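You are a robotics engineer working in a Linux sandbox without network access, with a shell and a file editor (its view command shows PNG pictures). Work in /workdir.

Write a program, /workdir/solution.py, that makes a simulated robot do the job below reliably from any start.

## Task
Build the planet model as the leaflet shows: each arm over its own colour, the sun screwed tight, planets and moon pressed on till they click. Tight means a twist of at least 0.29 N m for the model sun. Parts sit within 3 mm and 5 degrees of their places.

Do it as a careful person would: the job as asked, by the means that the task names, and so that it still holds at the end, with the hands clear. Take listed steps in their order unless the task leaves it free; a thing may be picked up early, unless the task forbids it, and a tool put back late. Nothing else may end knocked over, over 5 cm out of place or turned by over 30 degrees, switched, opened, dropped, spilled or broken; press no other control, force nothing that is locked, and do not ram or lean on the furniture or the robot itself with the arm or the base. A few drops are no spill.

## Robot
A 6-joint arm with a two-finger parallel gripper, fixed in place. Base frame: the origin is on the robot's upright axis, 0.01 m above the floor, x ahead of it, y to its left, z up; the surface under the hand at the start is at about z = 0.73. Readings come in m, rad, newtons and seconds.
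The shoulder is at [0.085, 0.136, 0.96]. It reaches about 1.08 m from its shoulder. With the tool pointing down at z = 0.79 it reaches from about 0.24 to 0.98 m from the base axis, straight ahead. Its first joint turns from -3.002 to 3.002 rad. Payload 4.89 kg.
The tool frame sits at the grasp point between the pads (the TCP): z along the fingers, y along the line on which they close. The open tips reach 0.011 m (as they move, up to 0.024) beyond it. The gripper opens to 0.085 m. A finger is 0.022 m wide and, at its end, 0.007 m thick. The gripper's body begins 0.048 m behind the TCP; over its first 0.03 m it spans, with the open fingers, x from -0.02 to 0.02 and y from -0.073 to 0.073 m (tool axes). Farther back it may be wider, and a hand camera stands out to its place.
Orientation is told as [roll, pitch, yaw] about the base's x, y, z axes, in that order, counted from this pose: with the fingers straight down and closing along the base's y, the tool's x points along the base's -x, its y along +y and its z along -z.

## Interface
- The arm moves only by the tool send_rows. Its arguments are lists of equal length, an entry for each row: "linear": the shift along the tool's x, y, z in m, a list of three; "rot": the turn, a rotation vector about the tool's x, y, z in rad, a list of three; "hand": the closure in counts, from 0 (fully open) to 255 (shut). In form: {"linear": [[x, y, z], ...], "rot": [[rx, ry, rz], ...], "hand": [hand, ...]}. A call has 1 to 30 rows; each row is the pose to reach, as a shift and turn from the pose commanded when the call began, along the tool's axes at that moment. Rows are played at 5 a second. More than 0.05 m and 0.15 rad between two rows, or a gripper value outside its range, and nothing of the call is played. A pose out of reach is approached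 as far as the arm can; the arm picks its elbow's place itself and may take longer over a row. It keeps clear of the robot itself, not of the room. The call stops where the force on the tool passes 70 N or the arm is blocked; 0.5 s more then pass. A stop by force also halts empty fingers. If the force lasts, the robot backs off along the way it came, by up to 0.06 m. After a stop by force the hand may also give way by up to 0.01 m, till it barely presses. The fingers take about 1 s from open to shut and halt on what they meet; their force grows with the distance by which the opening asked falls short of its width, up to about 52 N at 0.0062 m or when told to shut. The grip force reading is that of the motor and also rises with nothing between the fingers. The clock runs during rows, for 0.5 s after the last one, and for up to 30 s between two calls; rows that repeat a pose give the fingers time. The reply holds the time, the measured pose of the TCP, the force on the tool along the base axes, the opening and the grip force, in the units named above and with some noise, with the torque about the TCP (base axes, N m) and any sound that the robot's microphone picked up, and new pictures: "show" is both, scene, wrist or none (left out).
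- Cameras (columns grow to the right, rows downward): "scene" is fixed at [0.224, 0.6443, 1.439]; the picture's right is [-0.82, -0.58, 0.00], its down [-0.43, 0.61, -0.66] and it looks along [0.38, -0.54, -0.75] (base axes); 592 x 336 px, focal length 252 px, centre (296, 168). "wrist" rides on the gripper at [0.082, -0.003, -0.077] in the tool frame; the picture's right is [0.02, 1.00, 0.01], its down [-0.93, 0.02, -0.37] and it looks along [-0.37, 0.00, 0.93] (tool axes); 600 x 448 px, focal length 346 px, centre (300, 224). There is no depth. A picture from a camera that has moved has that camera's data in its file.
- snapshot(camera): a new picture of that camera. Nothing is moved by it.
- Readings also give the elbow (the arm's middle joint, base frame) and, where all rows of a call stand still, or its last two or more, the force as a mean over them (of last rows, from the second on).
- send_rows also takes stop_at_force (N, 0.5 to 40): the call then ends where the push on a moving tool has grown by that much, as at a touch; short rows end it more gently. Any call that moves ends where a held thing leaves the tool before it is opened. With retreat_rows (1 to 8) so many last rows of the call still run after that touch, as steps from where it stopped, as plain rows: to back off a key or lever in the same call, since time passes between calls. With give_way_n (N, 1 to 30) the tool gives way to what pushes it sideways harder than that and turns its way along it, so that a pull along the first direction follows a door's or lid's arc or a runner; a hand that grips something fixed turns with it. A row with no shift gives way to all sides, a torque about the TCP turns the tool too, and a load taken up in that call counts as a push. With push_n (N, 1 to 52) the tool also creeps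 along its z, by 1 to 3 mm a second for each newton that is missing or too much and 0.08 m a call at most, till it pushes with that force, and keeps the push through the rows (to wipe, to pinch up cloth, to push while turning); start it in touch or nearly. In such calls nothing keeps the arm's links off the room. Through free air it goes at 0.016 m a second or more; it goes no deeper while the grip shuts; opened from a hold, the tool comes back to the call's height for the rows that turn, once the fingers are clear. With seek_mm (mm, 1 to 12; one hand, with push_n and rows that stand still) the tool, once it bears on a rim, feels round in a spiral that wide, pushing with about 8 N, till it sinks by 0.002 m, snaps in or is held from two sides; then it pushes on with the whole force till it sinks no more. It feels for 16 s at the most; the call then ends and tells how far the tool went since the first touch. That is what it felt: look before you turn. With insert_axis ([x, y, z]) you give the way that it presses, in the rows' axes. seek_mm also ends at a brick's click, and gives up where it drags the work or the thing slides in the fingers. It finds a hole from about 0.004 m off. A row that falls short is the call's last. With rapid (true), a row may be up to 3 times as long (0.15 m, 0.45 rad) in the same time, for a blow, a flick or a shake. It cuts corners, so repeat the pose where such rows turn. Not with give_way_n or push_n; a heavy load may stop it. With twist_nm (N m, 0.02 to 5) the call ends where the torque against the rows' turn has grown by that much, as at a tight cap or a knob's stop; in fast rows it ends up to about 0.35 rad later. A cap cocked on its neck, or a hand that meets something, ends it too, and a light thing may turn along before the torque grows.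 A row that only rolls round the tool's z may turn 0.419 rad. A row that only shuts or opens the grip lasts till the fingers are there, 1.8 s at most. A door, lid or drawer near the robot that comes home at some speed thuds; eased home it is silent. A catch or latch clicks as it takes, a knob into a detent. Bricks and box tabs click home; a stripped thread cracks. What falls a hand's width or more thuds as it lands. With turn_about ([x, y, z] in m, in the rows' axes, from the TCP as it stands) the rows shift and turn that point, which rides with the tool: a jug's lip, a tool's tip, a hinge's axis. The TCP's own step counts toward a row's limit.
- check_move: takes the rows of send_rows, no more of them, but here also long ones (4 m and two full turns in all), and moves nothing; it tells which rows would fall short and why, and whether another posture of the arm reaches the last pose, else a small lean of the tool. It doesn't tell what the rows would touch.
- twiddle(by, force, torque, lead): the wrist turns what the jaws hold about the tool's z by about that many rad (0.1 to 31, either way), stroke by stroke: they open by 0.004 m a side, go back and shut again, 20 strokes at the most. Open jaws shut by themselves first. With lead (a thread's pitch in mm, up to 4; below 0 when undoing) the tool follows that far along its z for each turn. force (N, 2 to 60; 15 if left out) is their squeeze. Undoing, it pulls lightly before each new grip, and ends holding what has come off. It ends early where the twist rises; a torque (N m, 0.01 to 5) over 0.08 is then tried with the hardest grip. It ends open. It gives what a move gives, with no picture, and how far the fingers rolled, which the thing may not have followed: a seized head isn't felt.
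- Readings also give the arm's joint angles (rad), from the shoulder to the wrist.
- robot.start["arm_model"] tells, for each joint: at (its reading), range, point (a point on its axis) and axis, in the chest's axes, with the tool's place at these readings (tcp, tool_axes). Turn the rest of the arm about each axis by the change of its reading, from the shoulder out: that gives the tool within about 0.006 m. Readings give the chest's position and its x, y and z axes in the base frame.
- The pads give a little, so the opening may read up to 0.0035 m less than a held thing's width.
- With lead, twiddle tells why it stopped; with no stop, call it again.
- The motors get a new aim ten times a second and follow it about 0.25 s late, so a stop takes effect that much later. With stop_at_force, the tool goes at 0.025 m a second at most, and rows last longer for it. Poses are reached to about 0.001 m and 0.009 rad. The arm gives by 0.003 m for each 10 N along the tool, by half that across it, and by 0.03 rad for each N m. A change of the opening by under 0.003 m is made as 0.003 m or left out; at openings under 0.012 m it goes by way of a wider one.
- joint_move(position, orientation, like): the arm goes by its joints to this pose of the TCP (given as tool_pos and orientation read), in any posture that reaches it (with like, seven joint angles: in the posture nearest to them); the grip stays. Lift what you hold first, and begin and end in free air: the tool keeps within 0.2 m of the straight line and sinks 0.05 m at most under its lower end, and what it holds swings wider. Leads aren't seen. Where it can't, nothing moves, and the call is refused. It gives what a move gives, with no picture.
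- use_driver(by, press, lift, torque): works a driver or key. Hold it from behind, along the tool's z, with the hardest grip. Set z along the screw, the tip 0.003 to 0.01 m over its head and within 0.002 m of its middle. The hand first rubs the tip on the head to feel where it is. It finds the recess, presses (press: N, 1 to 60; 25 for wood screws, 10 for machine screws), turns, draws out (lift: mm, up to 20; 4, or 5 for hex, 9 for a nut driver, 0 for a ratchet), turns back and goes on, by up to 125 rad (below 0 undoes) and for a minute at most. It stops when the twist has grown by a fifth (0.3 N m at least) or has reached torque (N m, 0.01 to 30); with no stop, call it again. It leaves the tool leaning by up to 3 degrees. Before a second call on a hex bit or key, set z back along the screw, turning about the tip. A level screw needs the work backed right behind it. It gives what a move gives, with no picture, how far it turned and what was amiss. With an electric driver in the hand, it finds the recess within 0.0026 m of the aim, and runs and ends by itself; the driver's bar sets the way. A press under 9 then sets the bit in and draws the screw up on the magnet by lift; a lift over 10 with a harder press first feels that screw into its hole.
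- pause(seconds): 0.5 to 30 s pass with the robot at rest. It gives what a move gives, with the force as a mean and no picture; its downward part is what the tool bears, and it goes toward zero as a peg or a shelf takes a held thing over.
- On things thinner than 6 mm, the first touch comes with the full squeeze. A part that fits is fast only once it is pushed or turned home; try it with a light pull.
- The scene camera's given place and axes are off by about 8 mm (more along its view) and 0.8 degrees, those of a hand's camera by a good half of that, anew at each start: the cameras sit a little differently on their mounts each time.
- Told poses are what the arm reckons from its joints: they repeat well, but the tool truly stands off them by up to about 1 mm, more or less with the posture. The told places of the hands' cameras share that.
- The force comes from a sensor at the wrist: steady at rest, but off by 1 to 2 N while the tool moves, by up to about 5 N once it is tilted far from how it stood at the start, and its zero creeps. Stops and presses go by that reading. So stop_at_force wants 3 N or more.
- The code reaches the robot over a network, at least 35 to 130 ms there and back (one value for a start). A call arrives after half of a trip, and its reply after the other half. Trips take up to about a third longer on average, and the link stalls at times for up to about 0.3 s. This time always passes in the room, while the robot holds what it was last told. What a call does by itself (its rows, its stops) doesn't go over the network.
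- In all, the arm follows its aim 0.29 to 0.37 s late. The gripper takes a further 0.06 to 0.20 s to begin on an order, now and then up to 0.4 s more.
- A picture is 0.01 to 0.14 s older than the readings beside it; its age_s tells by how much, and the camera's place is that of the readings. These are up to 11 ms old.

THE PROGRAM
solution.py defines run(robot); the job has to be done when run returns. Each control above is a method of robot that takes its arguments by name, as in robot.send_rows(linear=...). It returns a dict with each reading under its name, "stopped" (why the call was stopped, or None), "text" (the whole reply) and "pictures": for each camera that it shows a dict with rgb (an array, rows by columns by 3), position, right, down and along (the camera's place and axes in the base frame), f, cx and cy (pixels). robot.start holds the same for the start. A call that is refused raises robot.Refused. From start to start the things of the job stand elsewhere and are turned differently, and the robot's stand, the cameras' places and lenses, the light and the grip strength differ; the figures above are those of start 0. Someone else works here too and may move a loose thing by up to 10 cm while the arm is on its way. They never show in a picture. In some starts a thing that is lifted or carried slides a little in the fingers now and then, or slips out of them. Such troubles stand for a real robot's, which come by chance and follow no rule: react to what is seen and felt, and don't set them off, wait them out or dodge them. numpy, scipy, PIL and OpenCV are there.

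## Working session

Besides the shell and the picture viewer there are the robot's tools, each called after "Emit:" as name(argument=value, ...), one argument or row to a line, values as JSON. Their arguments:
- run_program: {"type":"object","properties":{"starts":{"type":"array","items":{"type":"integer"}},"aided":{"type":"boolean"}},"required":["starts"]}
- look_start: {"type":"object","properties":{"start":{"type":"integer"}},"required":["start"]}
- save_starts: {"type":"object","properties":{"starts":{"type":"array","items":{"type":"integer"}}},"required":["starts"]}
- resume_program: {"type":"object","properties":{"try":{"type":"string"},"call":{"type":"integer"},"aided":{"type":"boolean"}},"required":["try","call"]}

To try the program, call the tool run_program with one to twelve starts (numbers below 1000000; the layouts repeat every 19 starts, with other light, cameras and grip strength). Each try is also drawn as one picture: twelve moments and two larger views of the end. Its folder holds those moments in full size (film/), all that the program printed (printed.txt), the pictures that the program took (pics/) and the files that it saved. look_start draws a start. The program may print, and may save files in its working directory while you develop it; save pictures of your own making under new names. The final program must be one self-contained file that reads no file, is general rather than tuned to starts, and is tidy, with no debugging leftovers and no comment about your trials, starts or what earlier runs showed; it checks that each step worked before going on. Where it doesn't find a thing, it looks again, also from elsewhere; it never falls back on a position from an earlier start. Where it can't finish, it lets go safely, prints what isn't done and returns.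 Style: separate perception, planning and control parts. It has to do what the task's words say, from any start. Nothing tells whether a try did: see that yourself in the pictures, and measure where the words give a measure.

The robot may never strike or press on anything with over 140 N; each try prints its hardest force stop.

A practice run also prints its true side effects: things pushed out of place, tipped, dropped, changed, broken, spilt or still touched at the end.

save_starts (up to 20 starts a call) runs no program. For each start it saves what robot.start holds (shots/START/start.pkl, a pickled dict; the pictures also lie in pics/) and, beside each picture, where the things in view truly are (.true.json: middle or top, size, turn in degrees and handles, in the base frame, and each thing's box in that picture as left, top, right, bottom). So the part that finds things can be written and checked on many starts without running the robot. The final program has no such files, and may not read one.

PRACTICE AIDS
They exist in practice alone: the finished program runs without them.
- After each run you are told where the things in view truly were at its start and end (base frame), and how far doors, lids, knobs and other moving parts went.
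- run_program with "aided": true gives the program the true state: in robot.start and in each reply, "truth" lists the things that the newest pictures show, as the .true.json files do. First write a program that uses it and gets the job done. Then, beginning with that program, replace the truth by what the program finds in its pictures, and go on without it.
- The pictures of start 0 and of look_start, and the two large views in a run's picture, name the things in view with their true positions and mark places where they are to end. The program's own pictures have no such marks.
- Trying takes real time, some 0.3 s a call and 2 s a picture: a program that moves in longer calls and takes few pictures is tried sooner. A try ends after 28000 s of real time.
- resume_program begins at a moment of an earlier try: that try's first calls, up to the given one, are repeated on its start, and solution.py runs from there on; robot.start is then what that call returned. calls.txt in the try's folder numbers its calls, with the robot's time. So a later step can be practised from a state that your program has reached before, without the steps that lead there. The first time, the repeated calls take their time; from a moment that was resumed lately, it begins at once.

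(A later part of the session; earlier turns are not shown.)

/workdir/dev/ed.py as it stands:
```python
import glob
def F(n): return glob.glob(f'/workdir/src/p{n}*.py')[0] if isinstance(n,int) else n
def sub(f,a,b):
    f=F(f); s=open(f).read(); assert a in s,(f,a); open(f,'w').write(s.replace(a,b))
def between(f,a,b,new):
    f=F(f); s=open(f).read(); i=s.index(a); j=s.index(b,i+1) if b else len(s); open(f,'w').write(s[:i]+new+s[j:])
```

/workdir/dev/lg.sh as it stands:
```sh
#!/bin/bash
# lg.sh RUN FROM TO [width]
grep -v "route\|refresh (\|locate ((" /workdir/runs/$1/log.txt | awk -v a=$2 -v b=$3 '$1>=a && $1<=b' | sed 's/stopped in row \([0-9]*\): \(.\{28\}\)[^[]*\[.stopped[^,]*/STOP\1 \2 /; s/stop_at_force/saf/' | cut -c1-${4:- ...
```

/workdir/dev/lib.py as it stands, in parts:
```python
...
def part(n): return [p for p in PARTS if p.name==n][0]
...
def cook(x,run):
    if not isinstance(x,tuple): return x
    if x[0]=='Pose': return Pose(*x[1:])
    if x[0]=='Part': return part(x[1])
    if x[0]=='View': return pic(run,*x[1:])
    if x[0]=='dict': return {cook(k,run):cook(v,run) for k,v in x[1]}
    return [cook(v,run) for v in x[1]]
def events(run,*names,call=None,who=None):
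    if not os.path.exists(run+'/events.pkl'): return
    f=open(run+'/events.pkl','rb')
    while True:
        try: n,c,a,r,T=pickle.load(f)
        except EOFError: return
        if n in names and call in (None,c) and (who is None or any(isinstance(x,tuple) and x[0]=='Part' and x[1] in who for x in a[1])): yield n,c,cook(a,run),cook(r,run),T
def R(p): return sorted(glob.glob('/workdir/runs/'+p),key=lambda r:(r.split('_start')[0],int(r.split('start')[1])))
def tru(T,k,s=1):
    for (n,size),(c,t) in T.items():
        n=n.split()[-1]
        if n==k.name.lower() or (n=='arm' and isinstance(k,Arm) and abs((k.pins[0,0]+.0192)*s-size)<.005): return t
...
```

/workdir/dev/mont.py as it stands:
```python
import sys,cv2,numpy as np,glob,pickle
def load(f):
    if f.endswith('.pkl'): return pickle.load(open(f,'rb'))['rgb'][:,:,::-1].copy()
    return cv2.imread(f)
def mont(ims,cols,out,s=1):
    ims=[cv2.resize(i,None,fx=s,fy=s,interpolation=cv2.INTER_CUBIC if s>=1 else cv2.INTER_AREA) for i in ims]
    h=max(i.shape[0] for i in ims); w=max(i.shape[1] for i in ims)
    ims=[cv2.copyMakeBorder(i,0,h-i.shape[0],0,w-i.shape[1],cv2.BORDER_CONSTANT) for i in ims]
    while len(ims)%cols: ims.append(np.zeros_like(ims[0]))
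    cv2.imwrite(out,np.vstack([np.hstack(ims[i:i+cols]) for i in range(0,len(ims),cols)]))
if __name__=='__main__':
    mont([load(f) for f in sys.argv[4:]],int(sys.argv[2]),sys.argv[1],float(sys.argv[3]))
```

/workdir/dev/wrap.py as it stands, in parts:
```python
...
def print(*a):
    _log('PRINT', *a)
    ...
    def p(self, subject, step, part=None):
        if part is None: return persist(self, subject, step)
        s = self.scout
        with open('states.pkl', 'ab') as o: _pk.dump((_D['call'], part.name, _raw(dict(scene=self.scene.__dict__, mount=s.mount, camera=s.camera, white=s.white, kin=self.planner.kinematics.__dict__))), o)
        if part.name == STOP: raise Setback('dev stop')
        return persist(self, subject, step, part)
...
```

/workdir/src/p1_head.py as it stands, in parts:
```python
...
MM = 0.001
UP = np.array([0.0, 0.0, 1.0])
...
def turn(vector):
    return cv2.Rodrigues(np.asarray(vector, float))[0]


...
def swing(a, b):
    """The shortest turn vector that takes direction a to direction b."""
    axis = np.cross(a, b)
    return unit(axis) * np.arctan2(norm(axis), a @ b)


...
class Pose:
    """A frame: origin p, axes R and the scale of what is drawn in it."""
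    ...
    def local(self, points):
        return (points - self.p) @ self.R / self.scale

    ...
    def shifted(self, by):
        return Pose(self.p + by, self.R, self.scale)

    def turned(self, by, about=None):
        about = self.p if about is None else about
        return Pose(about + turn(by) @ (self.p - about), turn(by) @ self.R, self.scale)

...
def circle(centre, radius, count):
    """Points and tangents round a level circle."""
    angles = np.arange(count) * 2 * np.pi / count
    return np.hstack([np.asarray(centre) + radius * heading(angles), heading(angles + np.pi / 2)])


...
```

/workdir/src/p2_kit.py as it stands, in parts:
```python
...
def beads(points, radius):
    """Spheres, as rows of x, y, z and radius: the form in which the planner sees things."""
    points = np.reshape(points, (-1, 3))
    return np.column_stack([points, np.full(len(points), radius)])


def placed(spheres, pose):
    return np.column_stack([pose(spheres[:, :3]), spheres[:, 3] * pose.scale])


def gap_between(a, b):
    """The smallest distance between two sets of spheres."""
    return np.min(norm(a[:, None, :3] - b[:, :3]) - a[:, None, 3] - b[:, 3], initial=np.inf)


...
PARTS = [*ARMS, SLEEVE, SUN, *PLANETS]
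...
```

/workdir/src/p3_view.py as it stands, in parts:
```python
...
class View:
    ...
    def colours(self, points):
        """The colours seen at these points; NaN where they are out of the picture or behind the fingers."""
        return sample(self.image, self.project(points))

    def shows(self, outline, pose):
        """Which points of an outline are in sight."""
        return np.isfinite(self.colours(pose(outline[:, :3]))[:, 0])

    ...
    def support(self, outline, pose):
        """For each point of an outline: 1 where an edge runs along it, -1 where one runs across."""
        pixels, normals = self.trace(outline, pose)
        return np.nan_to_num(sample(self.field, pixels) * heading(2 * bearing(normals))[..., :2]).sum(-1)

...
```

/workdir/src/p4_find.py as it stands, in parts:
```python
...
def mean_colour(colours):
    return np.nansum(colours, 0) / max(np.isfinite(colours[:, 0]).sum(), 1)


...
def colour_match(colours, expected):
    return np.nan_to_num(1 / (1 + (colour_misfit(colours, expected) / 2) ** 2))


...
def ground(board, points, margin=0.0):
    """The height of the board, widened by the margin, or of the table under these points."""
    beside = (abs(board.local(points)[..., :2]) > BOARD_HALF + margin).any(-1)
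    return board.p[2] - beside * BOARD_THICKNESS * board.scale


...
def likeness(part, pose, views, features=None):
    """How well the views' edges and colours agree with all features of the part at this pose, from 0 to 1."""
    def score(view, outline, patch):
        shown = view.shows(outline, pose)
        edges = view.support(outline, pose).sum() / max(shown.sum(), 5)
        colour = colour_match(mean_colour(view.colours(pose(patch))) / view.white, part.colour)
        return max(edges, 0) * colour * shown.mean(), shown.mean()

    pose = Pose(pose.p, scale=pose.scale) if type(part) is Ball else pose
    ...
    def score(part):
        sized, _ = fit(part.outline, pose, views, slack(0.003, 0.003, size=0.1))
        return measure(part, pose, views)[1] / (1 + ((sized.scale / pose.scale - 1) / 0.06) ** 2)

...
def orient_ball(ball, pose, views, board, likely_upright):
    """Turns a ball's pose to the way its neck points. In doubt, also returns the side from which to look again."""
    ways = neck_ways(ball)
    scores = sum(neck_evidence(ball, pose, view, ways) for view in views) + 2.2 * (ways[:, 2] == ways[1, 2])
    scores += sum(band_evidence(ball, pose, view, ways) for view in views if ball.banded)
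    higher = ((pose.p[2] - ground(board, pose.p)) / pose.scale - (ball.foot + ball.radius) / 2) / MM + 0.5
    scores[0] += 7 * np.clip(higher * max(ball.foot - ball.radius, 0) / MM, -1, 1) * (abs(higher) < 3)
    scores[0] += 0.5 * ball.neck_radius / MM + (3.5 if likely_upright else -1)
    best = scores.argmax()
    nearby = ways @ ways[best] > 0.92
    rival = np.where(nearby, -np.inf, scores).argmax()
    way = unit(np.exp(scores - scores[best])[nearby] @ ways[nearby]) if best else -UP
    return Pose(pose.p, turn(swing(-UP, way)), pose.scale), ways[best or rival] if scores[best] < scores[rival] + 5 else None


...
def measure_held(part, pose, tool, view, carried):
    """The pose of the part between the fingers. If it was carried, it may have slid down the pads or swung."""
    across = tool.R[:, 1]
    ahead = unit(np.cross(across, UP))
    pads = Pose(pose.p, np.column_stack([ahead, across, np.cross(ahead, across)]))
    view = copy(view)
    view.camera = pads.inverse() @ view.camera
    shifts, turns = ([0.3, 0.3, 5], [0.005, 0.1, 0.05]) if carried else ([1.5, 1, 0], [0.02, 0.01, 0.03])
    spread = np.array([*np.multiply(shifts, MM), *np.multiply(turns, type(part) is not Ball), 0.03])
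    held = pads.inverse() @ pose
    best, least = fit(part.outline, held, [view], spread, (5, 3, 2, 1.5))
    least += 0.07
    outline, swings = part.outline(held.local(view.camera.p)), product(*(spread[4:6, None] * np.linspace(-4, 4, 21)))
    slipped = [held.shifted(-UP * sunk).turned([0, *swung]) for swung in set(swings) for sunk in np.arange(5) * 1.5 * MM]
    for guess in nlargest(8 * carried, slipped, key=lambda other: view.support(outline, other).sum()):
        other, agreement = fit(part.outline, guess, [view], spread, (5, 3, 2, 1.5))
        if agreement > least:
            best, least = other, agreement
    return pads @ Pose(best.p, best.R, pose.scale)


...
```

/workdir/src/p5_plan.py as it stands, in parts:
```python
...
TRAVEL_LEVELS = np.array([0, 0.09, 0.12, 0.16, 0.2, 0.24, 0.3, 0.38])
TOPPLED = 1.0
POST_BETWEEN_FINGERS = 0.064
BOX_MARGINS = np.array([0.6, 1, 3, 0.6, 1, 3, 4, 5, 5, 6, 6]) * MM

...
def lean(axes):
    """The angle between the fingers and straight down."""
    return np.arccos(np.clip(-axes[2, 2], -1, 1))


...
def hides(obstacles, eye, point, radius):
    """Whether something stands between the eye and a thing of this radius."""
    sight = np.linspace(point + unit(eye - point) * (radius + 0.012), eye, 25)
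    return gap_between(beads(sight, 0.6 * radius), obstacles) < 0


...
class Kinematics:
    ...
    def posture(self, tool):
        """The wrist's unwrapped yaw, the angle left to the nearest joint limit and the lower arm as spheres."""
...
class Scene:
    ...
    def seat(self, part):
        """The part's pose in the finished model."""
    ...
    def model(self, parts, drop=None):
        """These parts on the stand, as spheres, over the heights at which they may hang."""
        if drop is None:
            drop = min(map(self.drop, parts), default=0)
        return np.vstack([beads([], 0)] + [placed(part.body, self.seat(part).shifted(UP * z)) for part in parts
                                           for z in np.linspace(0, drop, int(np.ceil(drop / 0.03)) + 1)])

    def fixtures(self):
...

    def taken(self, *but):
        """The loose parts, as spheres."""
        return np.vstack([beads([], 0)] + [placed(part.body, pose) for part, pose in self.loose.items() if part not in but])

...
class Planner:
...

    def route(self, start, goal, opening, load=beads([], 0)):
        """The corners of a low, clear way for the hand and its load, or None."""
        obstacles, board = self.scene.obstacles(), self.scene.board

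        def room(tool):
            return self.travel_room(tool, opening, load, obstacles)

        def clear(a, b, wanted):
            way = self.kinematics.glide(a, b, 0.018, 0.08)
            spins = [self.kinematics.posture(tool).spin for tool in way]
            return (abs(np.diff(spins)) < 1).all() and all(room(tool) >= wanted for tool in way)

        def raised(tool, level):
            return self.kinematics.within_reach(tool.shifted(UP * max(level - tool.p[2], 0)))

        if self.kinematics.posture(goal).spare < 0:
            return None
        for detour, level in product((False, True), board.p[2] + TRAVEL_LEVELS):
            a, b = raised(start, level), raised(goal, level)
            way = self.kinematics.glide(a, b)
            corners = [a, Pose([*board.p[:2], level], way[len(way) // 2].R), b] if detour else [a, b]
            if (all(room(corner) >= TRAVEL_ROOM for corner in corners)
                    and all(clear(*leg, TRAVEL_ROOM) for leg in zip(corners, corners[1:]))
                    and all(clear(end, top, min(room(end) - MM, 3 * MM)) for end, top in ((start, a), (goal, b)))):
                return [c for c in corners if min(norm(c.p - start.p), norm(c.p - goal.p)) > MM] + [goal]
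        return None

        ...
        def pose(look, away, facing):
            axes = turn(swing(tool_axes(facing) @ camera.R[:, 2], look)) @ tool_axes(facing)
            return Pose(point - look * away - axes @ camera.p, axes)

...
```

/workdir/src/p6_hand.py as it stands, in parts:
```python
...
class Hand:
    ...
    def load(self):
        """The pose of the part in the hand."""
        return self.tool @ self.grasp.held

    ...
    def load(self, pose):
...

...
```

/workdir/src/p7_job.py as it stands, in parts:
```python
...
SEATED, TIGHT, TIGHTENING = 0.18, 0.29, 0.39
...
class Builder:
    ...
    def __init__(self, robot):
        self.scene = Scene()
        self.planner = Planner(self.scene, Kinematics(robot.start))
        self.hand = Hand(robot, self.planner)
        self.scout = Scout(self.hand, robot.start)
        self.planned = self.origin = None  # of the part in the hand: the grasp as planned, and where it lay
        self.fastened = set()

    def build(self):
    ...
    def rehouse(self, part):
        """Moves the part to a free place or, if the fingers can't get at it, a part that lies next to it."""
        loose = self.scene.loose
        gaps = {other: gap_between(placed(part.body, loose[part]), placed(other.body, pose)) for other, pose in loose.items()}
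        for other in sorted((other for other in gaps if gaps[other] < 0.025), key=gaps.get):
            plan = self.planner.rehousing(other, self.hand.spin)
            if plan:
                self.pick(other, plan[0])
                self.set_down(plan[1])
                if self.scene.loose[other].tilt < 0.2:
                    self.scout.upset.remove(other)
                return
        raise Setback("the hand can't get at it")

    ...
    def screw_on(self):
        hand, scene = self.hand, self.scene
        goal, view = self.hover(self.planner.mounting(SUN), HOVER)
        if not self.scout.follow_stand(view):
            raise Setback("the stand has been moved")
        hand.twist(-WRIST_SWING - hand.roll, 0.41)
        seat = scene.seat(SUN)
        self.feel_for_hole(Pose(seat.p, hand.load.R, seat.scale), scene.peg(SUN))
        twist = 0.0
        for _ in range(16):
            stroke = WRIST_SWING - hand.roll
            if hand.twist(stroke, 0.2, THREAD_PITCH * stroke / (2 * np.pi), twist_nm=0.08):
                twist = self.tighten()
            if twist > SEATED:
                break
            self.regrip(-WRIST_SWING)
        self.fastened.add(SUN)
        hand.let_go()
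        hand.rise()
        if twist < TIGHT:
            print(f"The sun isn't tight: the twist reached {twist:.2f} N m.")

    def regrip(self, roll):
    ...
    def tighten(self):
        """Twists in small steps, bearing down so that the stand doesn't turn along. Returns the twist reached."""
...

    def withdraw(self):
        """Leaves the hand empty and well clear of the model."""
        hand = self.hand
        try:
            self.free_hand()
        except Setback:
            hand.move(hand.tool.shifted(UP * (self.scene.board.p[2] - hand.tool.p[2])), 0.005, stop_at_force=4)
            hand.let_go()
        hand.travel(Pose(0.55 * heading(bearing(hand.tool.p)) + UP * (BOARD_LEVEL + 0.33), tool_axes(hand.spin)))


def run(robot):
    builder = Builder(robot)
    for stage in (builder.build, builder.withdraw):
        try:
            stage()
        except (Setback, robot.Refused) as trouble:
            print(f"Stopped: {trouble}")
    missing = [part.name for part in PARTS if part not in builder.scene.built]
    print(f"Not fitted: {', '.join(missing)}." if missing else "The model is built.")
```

```bash
cd /workdir/dev && cat > t_off.py <<'E'
from lib import *
seen=set()
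for run in R('02[0-9]*')+R('03*'):
    if not os.path.exists(run+'/events.pkl'): continue
    f=open(run+'/events.pkl','rb')
    while True:
        try: n,c,a,r,T=pickle.load(f)
        except EOFError: break
        if n!='orient_ball' or len(a[1])<5: continue
        k,P,b,lu=cook(a[1][0],run),cook(a[1][1],run),cook(a[1][3],run),a[1][4]
        if ground(b,P.p)<b.p[2] and (run,k.name) not in seen:
            seen.add((run,k.name)); t=tru(T,k)
            print(run[-12:],c,k.name,lu,t and t['tilt'])
E
python t_off.py
```

```text
/027_start31 319 sun True 0
/027_start31 505 Mercury True 0
/027_start31 554 Earth True 0
/027_start32 260 sun True None
/027_start32 535 Mars True 0
/027_start33 436 Uranus True 49
/027_start33 589 Earth True 90
/027_start34 416 Neptune True 90
/027_start34 520 Mercury True 0
/027_start34 573 Earth True 0
/027_start35 614 Earth True 0
/027_start37 455 moon True 5
/027_start37 528 Earth True 59
/027_start40 377 Jupiter True 0
/027_start40 474 moon True None
/027_start40 548 Earth True 0
/027_start40 572 Mars True 0
/027_start41 670 Earth True 0
/027_start42 400 Uranus True 52
/027_start42 708 Mercury True None
/027_start43 1279 moon True 68
/032_start44 508 Neptune True 90
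/032_start45 423 Uranus True 0
/032_start45 650 Mars True 0
/032_start46 480 Mercury True 97
/032_start46 574 Earth True 0
/032_start47 492 moon True 0
/032_start47 516 Mercury True 62
/032_start47 590 Venus True 0
/032_start47 619 Earth True 0
/032_start48 455 moon True None
/032_start49 550 Venus True 0
/032_start50 268 sun True None
/032_start50 461 Mercury True None
/032_start50 510 Earth True 0
/032_start51 260 sun True 0
/032_start51 537 Mars True 0
/032_start52 579 Uranus True 47
/032_start52 793 Earth True 53
/032_start53 457 Neptune True 50
/032_start53 583 Earth True 90
/032_start54 833 Earth True 0
/032_start55 82 moon True 5
/032_start55 368 Jupiter True 0
```

```bash
cd /workdir && cat > /tmp/e.py <<'E'
import sys; sys.path.insert(0,'/workdir/dev')
from ed import *
sub(4,'''    higher = ((pose.p[2] - ground(board, pose.p)) / pose.scale - (ball.foot + ball.radius) / 2) / MM + 0.5
''','''    below = ground(board, pose.p)
    higher = ((pose.p[2] - below) / pose.scale - (ball.foot + ball.radius) / 2) / MM + 0.5
''')
sub(4,"(3.5 if likely_upright else -1)","2 * likely_upright + 2.5 * (likely_upright and below == board.p[2]) - 1")
E
python /tmp/e.py; cd dev; cat > t_off2.py <<'E'
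from lib import *
for run in R('027*')+R('032*'):
    last={}
    f=open(run+'/events.pkl','rb')
    while True:
        try: n,c,a,r,T=pickle.load(f)
        except EOFError: break
        if n!='orient_ball' or len(a[1])<5: continue
        k,P,b,lu=cook(a[1][0],run),cook(a[1][1],run),cook(a[1][3],run),a[1][4]
        t=tru(T,k)
        if ground(b,P.p)<b.p[2] and lu:
            Q,d=orient_ball(*cook(a,run)); Q0,d0=cook(r,run)
            if abs(Q.tilt-Q0.tilt)>.2 or (d is None)!=(d0 is None): print(run[-12:],c,k.name,t and t['tilt'],'%.0f'%np.degrees(Q0.tilt),d0 is not None,'->','%.0f'%np.degrees(Q.tilt),d is not None)
E
python t_off2.py; cd ..;  dev/lg.sh 032_start53 660 700 | grep -v "  \. " | cut -c1-300 | grep Mars
```

```text
/027_start31 321 sun 0 0 False -> 0 True
/027_start32 264 sun None 0 False -> 0 True
/027_start33 595 Earth 90 0 True -> 79 True
/027_start33 597 Earth 90 0 True -> 81 True
/027_start34 520 Mercury 0 0 False -> 0 True
/027_start34 573 Earth 0 0 False -> 0 True
/027_start37 455 moon 5 0 False -> 0 True
/027_start43 1283 moon 68 0 True -> 65 True
/032_start45 423 Uranus 0 0 False -> 0 True
/032_start47 492 moon 0 0 False -> 0 True
/032_start50 270 sun None 0 True -> 51 True
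/032_start50 272 sun None 0 True -> 52 True
/032_start50 274 sun None 0 True -> 51 True
/032_start50 277 sun None 0 False -> 0 True
/032_start51 260 sun 0 0 False -> 0 True
/032_start52 579 Uranus 47 0 True -> 49 True
/032_start52 588 Uranus 47 0 True -> 49 True
/032_start52 795 Earth 53 0 True -> 58 True
/032_start52 801 Earth 53 58 True -> 58 False
/032_start53 461 Neptune 50 53 True -> 53 False
/032_start55 82 moon 5 0 False -> 0 True
 667 1461.5 > install ( Mars)
 673 1476.6 identify ( Mars (v669 v671 v673)) -> True  0.63
 673 1476.6 orient_ball (Mars <819.7 -24.6 752.2 y0.0 t0.0> (v669 v671 v673) <696.3 217.0 743.6 y-90.8 t0.0> True) -> (<819.7 -24.6 752.2 y0.0 t0.0> [ 0.4905  0.7341 -0.4695])  TRUE@673 [0.819, -0.024
 678 1489.1 orient_ball (Mars <819.7 -24.6 752.1 y0.0 t0.0> (v669 v671 v673 v678) <696.3 217.0 743.6 y-90.8 t0.0> True) -> (<819.7 -24.6 752.1 y-14.5 t61.9> [ 0.4162  0.7787 -0.4695])  TRUE@678 [0.819
 680 1492.3 orient_ball (Mars <819.7 -24.5 752.1 y-14.5 t61.9> (v669 v671 v673 v678 v680) <696.3 217.0 743.6 y-90.8 t0.0> True) -> (<819.7 -24.5 752.1 y-14.6 t61.9> [ 0.4162  0.7787 -0.4695])  TRUE@68
 682 1495.4 orient_ball (Mars <819.9 -24.4 752.0 y-14.6 t61.9> (v669 v671 v673 v678 v680 v682) <696.3 217.0 743.6 y-90.8 t0.0> True) -> (<819.9 -24.4 752.0 y-13.9 t61.9> [ 0.4162  0.7787 -0.4695])  TR
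 684 1499.6 orient_ball (Mars <819.8 -24.5 752.1 y-13.9 t61.9> (v669 v671 v673 v678 v680 v682 v684) <696.3 217.0 743.6 y-90.8 t0.0> True) -> (<819.8 -24.5 752.1 y0.0 t0.0> [ 0.4162  0.7787 -0.4695])  
 684 1499.6 inspect ( Mars) -> <819.8 -24.5 752.1 y0.0 t0.0> 1.1s TRUE@684 [0.819, -0.024, 0.752] y99.0 t60 z[0.737, 0.767]
 684 1499.6 grasp ( Mars T24 -2.933) -> (<0.0 0.0 17.6 y100.0 t180.0> 0.0176 0.0296 [0. 0. 1.])  
 684 1499.6 > pick ( Mars (<0.0 0.0 17.6 y100.0 t180.0> 0.0176 0.0296 [0. 0. 1.]))
 687 1506.1 confirm (Mars <819.8 -24.5 752.1 y0.0 t0.0> v687) -> <820.0 -24.8 752.1 y0.0 t0.0>  TRUE@687 [0.819, -0.024, 0.752] y99.0 t60 z[0.737, 0.767]
 690 1511.6 measure_held (Mars <820.4 -24.7 752.1 y-0.0 t0.0> <820.3 -24.3 769.4 y99.8 t179.9> v690 False) -> <820.7 -24.5 752.1 y-0.0 t0.0>  TRUE@690 [0.82, -0.024, 0.752] y98.0 t60 z[0.737, 0.767]
 696 1520.0 measure_held (Mars <549.2 154.0 887.5 y31.2 t0.1> <548.7 153.9 904.8 y131.0 t179.8> v696 True) -> <549.2 154.0 888.0 y31.2 t0.1>  TRUE@696 [0.548, 0.154, 0.887] y129.0 t60 z[0.872, 0.902]
```

```bash
cd /workdir && cat > /tmp/e.py <<'E'
import sys; sys.path.insert(0,'/workdir/dev')
from ed import *
sub(4,'''    below = ground(board, pose.p)
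    higher = ((pose.p[2] - below) / pose.scale - (ball.foot + ball.radius) / 2) / MM + 0.5
''','''    higher = ((pose.p[2] - ground(board, pose.p)) / pose.scale - (ball.foot + ball.radius) / 2) / MM + 0.5
''')
sub(4,"2 * likely_upright + 2.5 * (likely_upright and below == board.p[2]) - 1","(3.5 if likely_upright else -1)")
E
python /tmp/e.py; cat src/p3*; cat dev/build.py; awk 'length>120 {print FILENAME":"FNR": "length}' src/p*.py; cat runs/032_start50/printed.txt | head -20
```

```text
# ======================================================================================================================
# Perception
# ======================================================================================================================

def edge_field(image):
    """Per pixel, the direction of the colour edge as a doubled angle's cosine and sine; near zero where it is faint."""
    dx, dy = (np.nan_to_num(cv2.Sobel(image, -1, *order, scale=1 / 8)) for order in ((1, 0), (0, 1)))
    xx, yy, xy = ((a * b) @ np.ones(3, "f4") for a, b in ((dx, dx), (dy, dy), (dx, dy)))
    return np.dstack([xx - yy, 2 * xy]) / (xx + yy + 0.013 ** 2)[..., None]


def sample(image, pixels):
    """The image's values at these pixels; NaN outside it."""
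    rows = pixels.reshape(len(pixels), -1, 2).astype("f4")
    found = cv2.remap(image, rows, None, cv2.INTER_LINEAR, borderValue=(np.nan,) * 3)
    return found.reshape(pixels.shape[:-1] + image.shape[2:])


class View:
    """A picture and where it was taken from. The mount corrects the camera's told pose."""

    def __init__(self, picture, mount=HERE, hidden=()):
        self.image = cv2.GaussianBlur(picture["rgb"].astype("f4") / 255, (0, 0), 0.6)
        self.f, self.middle = picture["f"], np.array([picture["cx"], picture["cy"]]) - 0.5
        u, _, vt = np.linalg.svd(np.array([picture["right"], picture["down"], picture["along"]]).T)
        self.told = Pose(picture["position"], u @ vt)
        self.camera = self.told @ mount
        for corners in hidden:
            cv2.fillConvexPoly(self.image, cv2.convexHull(self.project(corners).round().astype("i4")), (np.nan,) * 3)
        self.field = edge_field(self.image)
        self.white = np.ones(3, "f4")

    def project(self, points):
        d = self.camera.local(points)
        return self.middle + self.f * d[..., :2] / np.maximum(d[..., 2:], 0.01)

    def colours(self, points):
        """The colours seen at these points; NaN where they are out of the picture or behind the fingers."""
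        return sample(self.image, self.project(points))

    def shows(self, outline, pose):
        """Which points of an outline are in sight."""
        return np.isfinite(self.colours(pose(outline[:, :3]))[:, 0])

    def trace(self, outline, pose):
        """An outline's pixels and normals."""
        pixels = self.project(pose(outline[..., :3]))
        ahead = self.project(pose(outline[..., :3] + 1e-4 * outline[..., 3:]))
        return pixels, unit(ahead - pixels)[..., ::-1] * [1, -1]

    def support(self, outline, pose):
        """For each point of an outline: 1 where an edge runs along it, -1 where one runs across."""
        pixels, normals = self.trace(outline, pose)
        return np.nan_to_num(sample(self.field, pixels) * heading(2 * bearing(normals))[..., :2]).sum(-1)

    def edges(self, outline, pose, reach):
        """For each point of an outline, the strongest edge within reach pixels: its pixel, normal and strength."""
        pixels, normals = self.trace(outline, pose)
        steps = np.arange(-reach - 1, reach + 1.01, 0.5)
        profile = sample(self.image, pixels[:, None] + steps[:, None] * normals[:, None])
        slope = norm(profile[:, 2:] - profile[:, :-2])
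        peaks = np.where((slope[:, 1:-1] >= slope[:, 2:]) & (slope[:, 1:-1] > slope[:, :-2]), slope[:, 1:-1], 0)
        best = peaks.argmax(1)
        a, b, c = (np.nan_to_num(slope[np.arange(len(best)), best + k]) for k in range(3))
        offset = steps[best + 2] + 0.25 * np.clip((a - c) / np.minimum(a - 2 * b + c, -1e-6), -1, 1)
        return pixels + offset[:, None] * normals, normals, peaks.max(1)


def slack(xy=0.0, z=0.0, tilt=0.0, yaw=0.0, size=0.0):
    """How far a fit may be expected to change a pose, in the order of Pose.nudged."""
    return np.array([xy, xy, z, tilt, tilt, yaw, size])


def robust_step(misfit, x, spread, tolerance):
    """One Gauss-Newton step that ignores misfits well beyond the tolerance and keeps x within about its spread."""
    free = np.flatnonzero(spread)
    start = misfit(x)
    slopes = np.stack([(misfit(x + 1e-6 * e) - start) / 1e-6 for e in np.eye(len(x))[free]], 1)
    step = np.zeros(len(free))
    for width in tolerance * np.array([2, 1.5, 1, 1]):
        weighted = slopes.T / (1 + ((start + slopes @ step) / width) ** 2) ** 2
        step = -np.linalg.solve(weighted @ slopes + np.diag(spread[free] ** -2.0),
                                weighted @ start + x[free] / spread[free] ** 2)
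    return x + step @ np.eye(len(x))[free]


def match_edges(view, outline, pose, reach):
    """Pairs an outline with the picture's edges; returns a function that gives their distances for any pose."""
    pixels, normals, strength = view.edges(outline, pose, reach)
    clear = strength > 0.025
    points, pixels, normals = outline[clear, :3], pixels[clear], normals[clear]
    return lambda other: ((view.project(other(points)) - pixels) * normals).sum(1)


def fit(outline, pose, views, spread, reaches=(4, 2.5, 1.5)):
    """Moves the pose until outline(eye) lies on the pictures' edges. Returns it and the share of edges that agree."""
    x = np.zeros(7)
    for reach in reaches:
        now = pose.nudged(x)
        outlines = [outline(now.local(view.camera.p)) for view in views]
        matches = [match_edges(view, edges, now, reach) for view, edges in zip(views, outlines)]

        def misfit(y):
            trial = pose.nudged(y)
            return np.concatenate([match(trial) for match in matches])

        x = robust_step(misfit, x, spread, reach / 2)
    shown = sum(max(view.shows(edges, now).sum(), 0.3 * len(edges)) for view, edges in zip(views, outlines))
    return pose.nudged(x), np.exp(-(misfit(x) / 0.8) ** 2).sum() / shown


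def spot_stand(view, centre, half, cell):
    """Searches a level area for the dark disc with its eight fields. Returns a score and a rough pose."""
    grid = level_grid(centre + UP * STAND_TOP, half, cell)
    light = view.colours(grid).max(-1)
    n = int((STAND_RADIUS + 0.02) / cell)
    middle, best = 4 * n + 2, (0.0, None)
    for yaw, scale in product(np.arange(9) * np.pi / 36, np.linspace(0.88, 1.12, 5)):
        model = np.full((2 * middle, 2 * middle), 0.7, "f4")
        cv2.circle(model, (middle, middle), int(4 * scale * STAND_RADIUS / cell), 0.15, -1)
        for sector in SECTORS:
            corners = scale * (KITE @ (turn(UP * yaw) @ sector).T)[:, :2]
            cv2.fillConvexPoly(model, np.round(middle + 4 * corners / cell).astype("i4"), 0.6)
        model = cv2.resize(model, (2 * n + 1, 2 * n + 1), interpolation=cv2.INTER_AREA)
        match = cv2.matchTemplate(np.nan_to_num(light, nan=0.4), model, cv2.TM_CCOEFF_NORMED)
        _, score, _, (column, row) = cv2.minMaxLoc(match * np.isfinite(light[n:-n, n:-n]))
        if score > best[0]:
            best = score, Pose(grid[row + n, column + n] - UP * STAND_TOP, turn(UP * yaw), scale)
    return best


def sight_stand(view, guess):
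    """The stand's pose as this one view shows it near the guess, or None."""
    score, rough = spot_stand(view, guess.p, 0.25, 0.002)
    if score < 0.3:
        return None
    rough = Pose(rough.p, guess.R @ turn(UP * wrap(8 * (rough.yaw - guess.yaw)) / 8), rough.scale)
    pose, agreement = fit(lambda eye: KITE_EDGES, rough, [view], slack(0.01, 0, 0.03, 0.1, 0.05), (5, 4, 2.5, 1.5))
    return pose if agreement > 0.55 else None


def calibrate(views, sightings):
    """Fits the stand's pose and the wrist camera's mount together, from several sightings of the coloured fields."""
    spread = np.concatenate([slack(0.05, 0.05, 0, 0.2, 0.1), slack(0.015, 0.02, 0.03, 0.03)])
    matches = [match_edges(view, KITE_EDGES, pose, 1.5) for view, pose in zip(views, sightings)]
    guess = Pose(sightings[0].p, turn(UP * sightings[0].yaw), sightings[0].scale)

    def misfit(y):
        for view in views:
            view.camera = view.told @ Pose(y[7:10], turn(y[10:13]))
        return np.concatenate([match(guess.nudged(y[:7])) for match in matches])

    x = np.zeros(14)
    for tolerance in (30, 10, 3, 1, 0.7):
        x = robust_step(misfit, x, spread, tolerance)
    return guess.nudged(x[:7]), Pose(x[7:10], turn(x[10:13])), np.mean(abs(misfit(x)) < 0.8)


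def find_board(views, stand):
    """The pose of the white board's top, from views that show the stand on it."""
    cell = 0.005
    grid = level_grid(stand.p, 0.7, cell)
    votes = np.zeros(grid.shape[:2], "f4")
    for view in views:
        around = view.colours(stand(circle([0, 0, 0], STAND_RADIUS + 0.035, 90)[:, :3]))
        if np.isfinite(around).mean() > 0.5:
            ratio = np.log((view.colours(grid) + 0.01) / (np.nanmedian(around, 0) + 0.01))
            tint = norm(ratio - ratio.mean(-1, keepdims=True))
            votes += np.nan_to_num(np.clip((0.11 - tint) / 0.05, -1, 1))
    votes, n, best = np.clip(votes, -1, 1), len(grid) // 2, (-np.inf, None)
    inner = tuple(int(2 * round(h * stand.scale / cell) + 1) for h in BOARD_HALF)
    for degrees in range(180):
        turned = cv2.warpAffine(votes, cv2.getRotationMatrix2D((n, n), degrees, 1), votes.shape)
        score = (2 * cv2.boxFilter(turned, -1, inner, normalize=False)
                 - cv2.boxFilter(turned, -1, (inner[0] + 12, inner[1] + 12), normalize=False))
        _, top, _, (column, row) = cv2.minMaxLoc(score[n - 30:n + 31, n - 24:n + 25])
        if top > best[0]:
            axes = turn(UP * np.radians(degrees))
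            best = top, Pose(stand.p + axes @ [column - 24, row - 30, 0] * cell, axes, stand.scale)
    return max((best[1], best[1].turned(UP * np.pi)), key=lambda board: board.R[:, 1] @ board.p)



"""build.py [final] | [stop=NAME] [resume=RUN:CALL]"""
import sys,glob,pickle,base64
s=''.join(open(f).read().rstrip('\n')+'\n\n\n' for f in sorted(glob.glob('/workdir/src/p*.py'))).rstrip('\n')+'\n'
o=dict(a.split('=') for a in sys.argv[1:] if '=' in a); st=None
if 'resume' in o:
    run,call=o['resume'].split(':'); f=open(f'/workdir/runs/{run}/states.pkl','rb')
    while True:
        x=pickle.load(f)
        if str(x[0])==call or x[1]==call: st=base64.b64encode(pickle.dumps(x)).decode(); print('resume',run,x[0],x[1]); break
if 'final' not in sys.argv: s+=f'STOP={o.get("stop")!r}\nSTATE={st!r}\n'+open('/workdir/dev/wrap.py').read()
open('/workdir/solution.py','w').write(s); compile(s,'s','exec'); print(s.count('\n'),'lines')
if 'extra' in o: open('/workdir/solution.py','a').write(open('/workdir/dev/'+o['extra']).read())
src/p2_kit.py:60: 121
src/p4_find.py:187: 123
src/p4_find.py:331: 125
src/p4_find.py:429: 121
src/p5_plan.py:197: 124
src/p5_plan.py:300: 123
src/p5_plan.py:321: 123
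src/p7_job.py:10: 125
src/p7_job.py:103: 126
```

```bash
cd /workdir && awk 'length>120 {print FILENAME":"FNR": "$0}' src/p*.py; cat dev/wrap.py; cat dev/x_drop.py; cat runs/032_start5[0-5]/printed.txt | head -20; ls runs/032_start50 | head -20
```

```text
src/p2_kit.py:60: # Where a part can be held: a point, the width there, how far the finger tips go past it, the tool's axes, its most lean.
src/p4_find.py:187:     scores, weights = np.sum([[score(view, *feature) for feature in (features or part.features)(pose.local(view.camera.p))]
src/p4_find.py:331:     return Pose(pose.p, turn(swing(-UP, way)), pose.scale), ways[best or rival] if scores[best] < scores[rival] + 5 else None
src/p4_find.py:429:     slipped = [held.shifted(-UP * sunk).turned([0, *swung]) for swung in set(swings) for sunk in np.arange(5) * 1.5 * MM]
src/p5_plan.py:197:         return np.vstack([beads([], 0)] + [placed(part.body, pose) for part, pose in self.loose.items() if part not in but])
src/p5_plan.py:300:         """Tool poses, the best first, that aim the camera at the point: from that side, or from others than those seen."""
src/p5_plan.py:321:             return 0.1 * abs(posture.spin - spin) + 1.5 * (radius > 0 and hides(obstacles, there(camera.p), point, radius))
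src/p7_job.py:10: FEELING_OFFSETS = np.vstack([np.zeros(3), circle(np.zeros(3), 0.9 * MM, 6)[:, :3], circle(np.zeros(3), 1.8 * MM, 10)[:, :3]])
src/p7_job.py:103:         gaps = {other: gap_between(placed(part.body, loose[part]), placed(other.body, pose)) for other, pose in loose.items()}


# ---- dev recorder ----
import pickle as _pk, time as _time, traceback as _tb, builtins as _bi, base64 as _b64
np.set_printoptions(precision=4, suppress=True, linewidth=250)
_D = dict(call=0, t=0.0, truth={}, log=None, ev=[], b=None, depth=0)
LIMIT = 1700
def _log(*a):
    if _D['log'] is None: _D['log'] = open('log.txt', 'w')
    _bi.print('%4d %6.1f' % (_D['call'], _D['t']), *a, file=_D['log'], flush=True)
def print(*a):
    _log('PRINT', *a)
def _fmt(x):
    if isinstance(x, Pose): return '<%.1f %.1f %.1f y%.1f t%.1f>' % (*x.p * 1000, np.degrees(x.yaw), np.degrees(x.tilt))
    if isinstance(x, (Sleeve, Ball)): return x.name
    if isinstance(x, View): return 'v%d' % getattr(x, 'call', 0)
    if isinstance(x, Target): return 'T%d' % len(x.goals)
    if isinstance(x, (float, np.floating)): return '%.4g' % x
    if isinstance(x, np.ndarray): return str(x) if x.size < 5 else '[%d]' % len(x)
    if isinstance(x, dict): return '{' + ', '.join(_fmt(k) + ':' + _fmt(v) for k, v in x.items()) + '}'
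    if isinstance(x, (list, tuple)): return '(' + ' '.join(map(_fmt, x)) + ')'
    if isinstance(x, (Builder, Scout, Hand, Planner)): return ''
    return str(x)
def _raw(x):
    if isinstance(x, Pose): return ('Pose', x.p, x.R, x.scale)
    if isinstance(x, (Sleeve, Ball)): return ('Part', x.name)
    if isinstance(x, View): return ('View', getattr(x, 'call', 0), getattr(x, 'hid', ()), _raw(x.camera), x.white, _raw(x.told), x.f)
    if isinstance(x, dict): return ('dict', [(_raw(k), _raw(v)) for k, v in x.items()])
    if isinstance(x, (list, tuple)): return ('list', [_raw(v) for v in x])
    if isinstance(x, (Builder, Scout, Hand, Planner)): return None
    return x
def _cook(x, view=None):
    if not isinstance(x, tuple): return x
    if x[0] == 'Pose': return Pose(*x[1:])
    if x[0] == 'Part': return [p for p in PARTS if p.name == x[1]][0]
    if x[0] == 'View': return view(*x[1:])
    if x[0] == 'dict': return {_cook(k, view): _cook(v, view) for k, v in x[1]}
    return [_cook(v, view) for v in x[1]]
def _true(part):
    s = _D['b'].scene.stand.scale if _D['b'].scene.stand else 1
    for (n, size), (c, t) in _D['truth'].items():
        n = n.split()[-1]
        if part == n or (part != 'stand' and (n == part.name.lower() or (n == 'arm' and isinstance(part, Arm) and abs((part.pins[0, 0] + .0192) * s - size) < .005))):
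            return 'TRUE@%d %s y%s t%s z%s' % (c, t['centre'], t['yaw'], t['tilt'], t['foot_top_z'])
    return ''
def _spy(owner, name, keep=False, pre=False, extra=None):
    f = owner[name] if isinstance(owner, dict) else getattr(owner, name)
    def g(*a, **k):
        if name == 'locate': a, k = (*a, k.get('centre'), k.get('reach', .3), list(k.get('guesses', ())), list(k.get('skipped', ())), list(k.get('upset', ()))), {}
        if pre: _log('>', name, _fmt(a))
        t0 = _time.process_time(); r = f(*a, **k); dt = _time.process_time() - t0
        if not pre: _log(name, _fmt(a), '->', _fmt(r), '%.1fs' % dt if dt > 1 else '', extra(a, r) if extra else '')
        if keep:
            with open('events.pkl', 'ab') as o: _pk.dump((name, _D['call'], _raw(a), _raw(r), dict(_D['truth'])), o)
        return r
    owner.__setitem__(name, g) if isinstance(owner, dict) else setattr(owner, name, g)
_part_truth = lambda a, r: _true([x for x in a if isinstance(x, (Sleeve, Ball))][0])
def _setup():
    G = globals()
    for n in ('confirm', 'measure_held', 'measure_pin', 'shows_mounted', 'orient_ball', 'orient_ring', 'locate_on_peg'): _spy(G, n, True, extra=_part_truth)
    for n in ('track_stand', 'calibrate'): _spy(G, n, True, extra=lambda a, r: _true('stand'))
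    for n in ('locate', 'refine_board', 'find_leaflet', 'read_sectors', 'recover_stand', 'sight_stand'): _spy(G, n, True)
    _spy(Scout, 'inspect', extra=_part_truth); _spy(Scout, 'refresh', True); _spy(Scout, 'identify', True, extra=lambda a, r: '%.2f' % measure(a[1], a[0].scene.loose[a[1]], a[2])[1] if a[1] in a[0].scene.loose else 'gone')
    for n in ('install', 'rehouse', 'pick', 'set_down', 'clear_away'): _spy(Builder, n, pre=True)
    _spy(Builder, 'tighten')
    _spy(Builder, 'lower', extra=lambda a, r: 'end' + _fmt(a[0].hand.load)); _spy(Planner, 'grasp'); _spy(Planner, 'route')
    vi = View.__init__
    def v(self, picture, mount=HERE, hidden=()):
        vi(self, picture, mount, hidden); self.call = _D['call']; self.hid = hidden
    View.__init__ = v
    persist = Builder.persist
    def p(self, subject, step, part=None):
        if part is None: return persist(self, subject, step)
        s = self.scout
        with open('states.pkl', 'ab') as o: _pk.dump((_D['call'], part.name, _raw(dict(scene=self.scene.__dict__, mount=s.mount, camera=s.camera, white=s.white, kin=self.planner.kinematics.__dict__))), o)
        if part.name == STOP: raise Setback('dev stop')
        return persist(self, subject, step, part)
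    Builder.persist = p
class _Robot:
    def __init__(s, r): s.r = r; s.start = r.start; s.Refused = r.Refused
    def send_rows(s, **k):
        if _D['call'] > LIMIT: raise SystemError('too long')
        r = s.r.send_rows(**k); _D['call'] += 1; _D['t'] = r['time']
        if k.get('show'):
            for t in r.get('truth') or []:
                if 'size' in t: _D['truth'][(t['name'], t['size'][0])] = (_D['call'], t)
        opts = {a: b for a, b in k.items() if a not in ('linear', 'rot', 'hand')}
        more = [l[:150] for l in r['text'].split('\n') if not l.startswith(('time', 'tool_pos', 'orient', 'wrist_f', 'ft_t', 'grip_w', 'finger_f', 'joint', 'elbow', 'chest', 'mean f', 'truth'))]
        _log('    .', len(k['hand']), k['hand'][0], opts or '', r['tool_pos'], r['orientation'], 'F', r['wrist_force'], 'T', r['ft_torque'][2], 'w', r['grip_width'], (r['stopped'] or '')[:70], more or '')
        return r
def _audit(robot):
    b = _D['b']; _D['truth'].clear()
    b.scout.look_around(b.scene.stand.p + UP * .08, 3, 0.42, 0.5)
    for t in robot.snapshot(camera='scene').get('truth') or []:
        if 'size' in t: _D['truth'][(t['name'], t['size'][0])] = (_D['call'], t)
    with open('events.pkl', 'ab') as o: _pk.dump(('audit', _D['call'], _raw([b.scene.stand, b.scene.sectors, b.scene.built]), None, dict(_D['truth'])), o)
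_run = run
def run(robot):
    _setup()
    init = Builder.__init__
    def i(self, r):
        _D['b'] = self
        if not STATE: return init(self, r)
        _D['call'], _, st = _pk.loads(_b64.b64decode(STATE)); st = _cook(st)
        self.scene = Scene(); self.scene.__dict__.update(st['scene']); kin = Kinematics.__new__(Kinematics); kin.__dict__.update(st['kin'])
        r.start = dict(r.start); r.start['pictures'] = {c: robot.snapshot(camera=c)['pictures'][c] for c in ('scene', 'wrist')}; _D['call'] += 2
        Kinematics.__init__ = lambda k, s: k.__dict__.update(st['kin'])
        init(self, r); self.scene.__dict__.update(st['scene']); self.scout.mount, self.scout.white = st['mount'], st['white']; self.planner.camera = st['camera'] @ st['mount']
        Scout.survey = lambda s: None
    Builder.__init__ = i
    try:
        _run(_Robot(robot))
        if robot.start.get('truth'): _audit(robot)
    except Exception:
        _log(_tb.format_exc()); _bi.print(_tb.format_exc()[-120:])

LIMIT = 2200
_pick, _send = Builder.pick, _Robot.send_rows
_X = dict(n=None, rng=None, done=set())
_see = Scout.see_load
def _see_load(self, carried):
    r = _see(self, carried)
    if not carried:
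        _X['rng'] = _X['rng'] or np.random.default_rng(int(self.scene.stand.p[0] * 1e6))
        _X['n'] = None
        if self.hand.part not in _X['done'] and _X['rng'].random() < 0.3: _X['n'] = int(_X['rng'].integers(3, 30))
        _X['done'].add(self.hand.part)
    return r
Scout.see_load = _see_load
def _send_rows(s, **k):
    hand = _D['b'].hand
    if not hand.part: _X['n'] = None
    if _X['n'] is None or k.get('show'): return _send(s, **k)
    n = _X['n']
    if n >= len(k['hand']):
        _X['n'] -= len(k['hand']); return _send(s, **k)
    _X['n'] = None; _log('DROP', hand.part.name)
    c = int(np.interp(hand.opening / MM + 7, [0, 9, 13.3, 18.3, 25.4, 35.1, 52.3, 68.3, 85], [255, 230, 215, 200, 180, 150, 100, 50, 0]))
    m = min(n + 2, len(k['hand']))
    _send(s, **{**k, 'linear': k['linear'][:m], 'rot': k['rot'][:m], 'hand': [255] * n + [c] * (m - n)})
    r = dict(_send(s, linear=[[0, 0, 0]] * 2, rot=[[0, 0, 0]] * 2, hand=[255] * 2)); r['stopped'] = 'dev drop'
    return r
_Robot.send_rows = _send_rows
calls.txt
events.pkl
film
film.png
log.txt
pics
printed.txt
solution.py
states.pkl
```

```bash
cd /workdir && grep -l Traceback runs/0[23]*/log.txt; cat > /tmp/e.py <<'E'
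import sys; sys.path.insert(0,'/workdir/dev')
from ed import *
sub(2,"# Where a part can be held: a point, the width there, how far the finger tips go past it, the tool's axes, its most lean.",
      "# Where a part can be held: a point, the width there, how far the finger tips go past it, the tool's axes and most lean.")
sub(4,'''    def score(view, outline, patch):
        shown = view.shows(outline, pose)
        edges = view.support(outline, pose).sum() / max(shown.sum(), 5)
        colour = colour_match(mean_colour(view.colours(pose(patch))) / view.white, part.colour)
        return max(edges, 0) * colour * shown.mean(), shown.mean()
''','''    def scores_in(view):
        for outline, patch in (features or part.features)(pose.local(view.camera.p)):
            shown = view.shows(outline, pose)
            edges = view.support(outline, pose).sum() / max(shown.sum(), 5)
            colour = colour_match(mean_colour(view.colours(pose(patch))) / view.white, part.colour)
            yield max(edges, 0) * colour * shown.mean(), shown.mean()
''')
sub(4,'''np.sum([[score(view, *feature) for feature in (features or part.features)(pose.local(view.camera.p))]
                              for view in views], 0).T''','''np.sum([list(scores_in(view)) for view in views], 0).T''')
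sub(4,'''    return Pose(pose.p, turn(swing(-UP, way)), pose.scale), ways[best or rival] if scores[best] < scores[rival] + 5 else None
''','''    doubt = ways[best or rival] if scores[best] < scores[rival] + 5 else None
    return Pose(pose.p, turn(swing(-UP, way)), pose.scale), doubt
''')
sub(4,'''    outline, swings = part.outline(held.local(view.camera.p)), product(*(spread[4:6, None] * np.linspace(-4, 4, 21)))
    slipped = [held.shifted(-UP * sunk).turned([0, *swung]) for swung in set(swings) for sunk in np.arange(5) * 1.5 * MM]
''','''    outline = part.outline(held.local(view.camera.p))
    swings = set(product(*(spread[4:6, None] * np.linspace(-4, 4, 21))))
    slipped = [held.shifted(-UP * sunk).turned([0, *swung]) for swung in swings for sunk in np.arange(5) * 1.5 * MM]
''')
sub(5,'''        return np.vstack([beads([], 0)] + [placed(part.body, pose) for part, pose in self.loose.items() if part not in but])
''','''        bodies = [placed(part.body, pose) for part, pose in self.loose.items() if part is not but]
        return np.vstack([NOTHING, *bodies])
''')
sub(5,"def taken(self, *but):","def taken(self, but=None):")
sub(5,'''        return np.vstack([beads([], 0)] + [placed(part.body, self.seat(part).shifted(UP * z)) for part in parts
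                                           for z in np.linspace(0, drop, int(np.ceil(drop / 0.03)) + 1)])
''','''        lifts = np.outer(np.linspace(0, drop, int(np.ceil(drop / 0.03)) + 1), UP)
        bodies = [placed(part.body, self.seat(part).shifted(lift)) for part in parts for lift in lifts]
        return np.vstack([NOTHING, *bodies])
''')
sub(5,"load=beads([], 0)","load=NOTHING")
sub(5,"TOPPLED = 1.0\n","TOPPLED = 1.0\nNOTHING = beads([], 0)\n")
sub(5,'''"""Tool poses, the best first, that aim the camera at the point: from that side, or from others than those seen."""''',
 '''"""Tool poses, the best first, that aim the camera at the point: from that side, or from sides not yet seen."""''')
sub(5,'''            return 0.1 * abs(posture.spin - spin) + 1.5 * (radius > 0 and hides(obstacles, there(camera.p), point, radius))
''','''            hidden = radius > 0 and hides(obstacles, there(camera.p), point, radius)
            return 0.1 * abs(posture.spin - spin) + 1.5 * hidden
''')
sub(7,"FEELING_OFFSETS = np.vstack([np.zeros(3), circle(np.zeros(3), 0.9 * MM, 6)[:, :3], circle(np.zeros(3), 1.8 * MM, 10)[:, :3]])",
 "FEELING_OFFSETS = np.vstack([circle(np.zeros(3), r * MM, count)[:, :3] for r, count in ((0, 1), (0.9, 6), (1.8, 10))])")
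sub(7,'''        loose = self.scene.loose
        gaps = {other: gap_between(placed(part.body, loose[part]), placed(other.body, pose)) for other, pose in loose.items()}
''','''        bodies = {other: placed(other.body, pose) for other, pose in self.scene.loose.items()}
        gaps = {other: gap_between(bodies[part], body) for other, body in bodies.items()}
''')
sub(7,'''        self.fastened = set()
''','''        self.fastened, self.sun_twist = set(), 0.0
''')
sub(7,'''        twist = 0.0
        for _ in range(16):''','''        self.sun_twist = 0.0
        for _ in range(16):''')
sub(7,'''                twist = self.tighten()
            if twist > SEATED:''','''                self.sun_twist = self.tighten()
            if self.sun_twist > SEATED:''')
sub(7,'''        if twist < TIGHT:
            print(f"The sun isn't tight: the twist reached {twist:.2f} N m.")
''','')
sub(7,'''    def withdraw(self):''','''    def undone(self):
        """The steps that are left."""
        steps = [f"fitting {part.name}" for part in PARTS if part not in self.scene.built]
        return steps + ([] if self.sun_twist >= TIGHT else ["tightening the sun"])

    def withdraw(self):''')
sub(7,'''    missing = [part.name for part in PARTS if part not in builder.scene.built]
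    print(f"Not fitted: {', '.join(missing)}." if missing else "The model is built.")''','''    if builder.undone():
        print(f"Not done: {', '.join(builder.undone())}.")
    else:
        print(f"The model is built, with the sun tightened to {builder.sun_twist:.2f} N m.")''')
E
python /tmp/e.py; grep -n "\.taken(" src/* dev/*.py | head; awk 'length>120 {print FILENAME":"FNR": "$0}' src/p*.py; python dev/build.py; python dev/t_plan.py 1 2>&1 | tail -5
```

```text
runs/020_start0/log.txt
runs/020_start1/log.txt
runs/020_start14/log.txt
runs/020_start2/log.txt
runs/020_start3/log.txt
runs/020_start4/log.txt
runs/020_start5/log.txt
runs/020_start8/log.txt
runs/020_start9/log.txt
runs/026_start23/log.txt
runs/026_start30/log.txt
runs/027_start43/log.txt
src/p5_plan.py:203:        return np.vstack([self.fixtures(), self.taken(but), self.model(self.built, drop)])
2156 lines
    Saturn r0.73  lean0 off0 d8.0 sp12 True ['24@445', '66@53', '89@53', '140@0'] 0.2+0.2s
    Uranus r0.71  lean0 off0 d6.0 sp12 True ['31@466', '73@287', '240@287', '240@0', '128@0'] 0.2+0.1s
    Neptune r0.79  lean0 off0 d6.0 sp12 True ['22@447', '64@53', '89@53', '118@0'] 0.1+0.1s
    Earth r0.88  lean0 off0 d6.0 sp12 True ['29@280', '71@263', '199@263', '199@0', '171@0'] 0.7+0.1s
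    Mars r0.69  lean0 off0 d6.0 sp12 True ['28@294', '70@69', '120@69', '158@0'] 0.2+0.1s
```

```bash
cd /workdir && for r in 026_start23 026_start30 027_start43 020_start0; do tail -4 runs/$r/log.txt | cut -c1-160; done
```

```text
    if _D['call'] > LIMIT: raise SystemError('too long')
                           ^^^^^^^^^^^^^^^^^^^^^^^^^^^^^
SystemError: too long

    if _D['call'] > LIMIT: raise SystemError('too long')
                           ^^^^^^^^^^^^^^^^^^^^^^^^^^^^^
SystemError: too long

    if _D['call'] > LIMIT: raise SystemError('too long')
                           ^^^^^^^^^^^^^^^^^^^^^^^^^^^^^
SystemError: too long

  File "solution.py", line 1161, in travel
    raise Setback("the arm stopped on its way")
<run_path>.Setback: the arm stopped on its way
```

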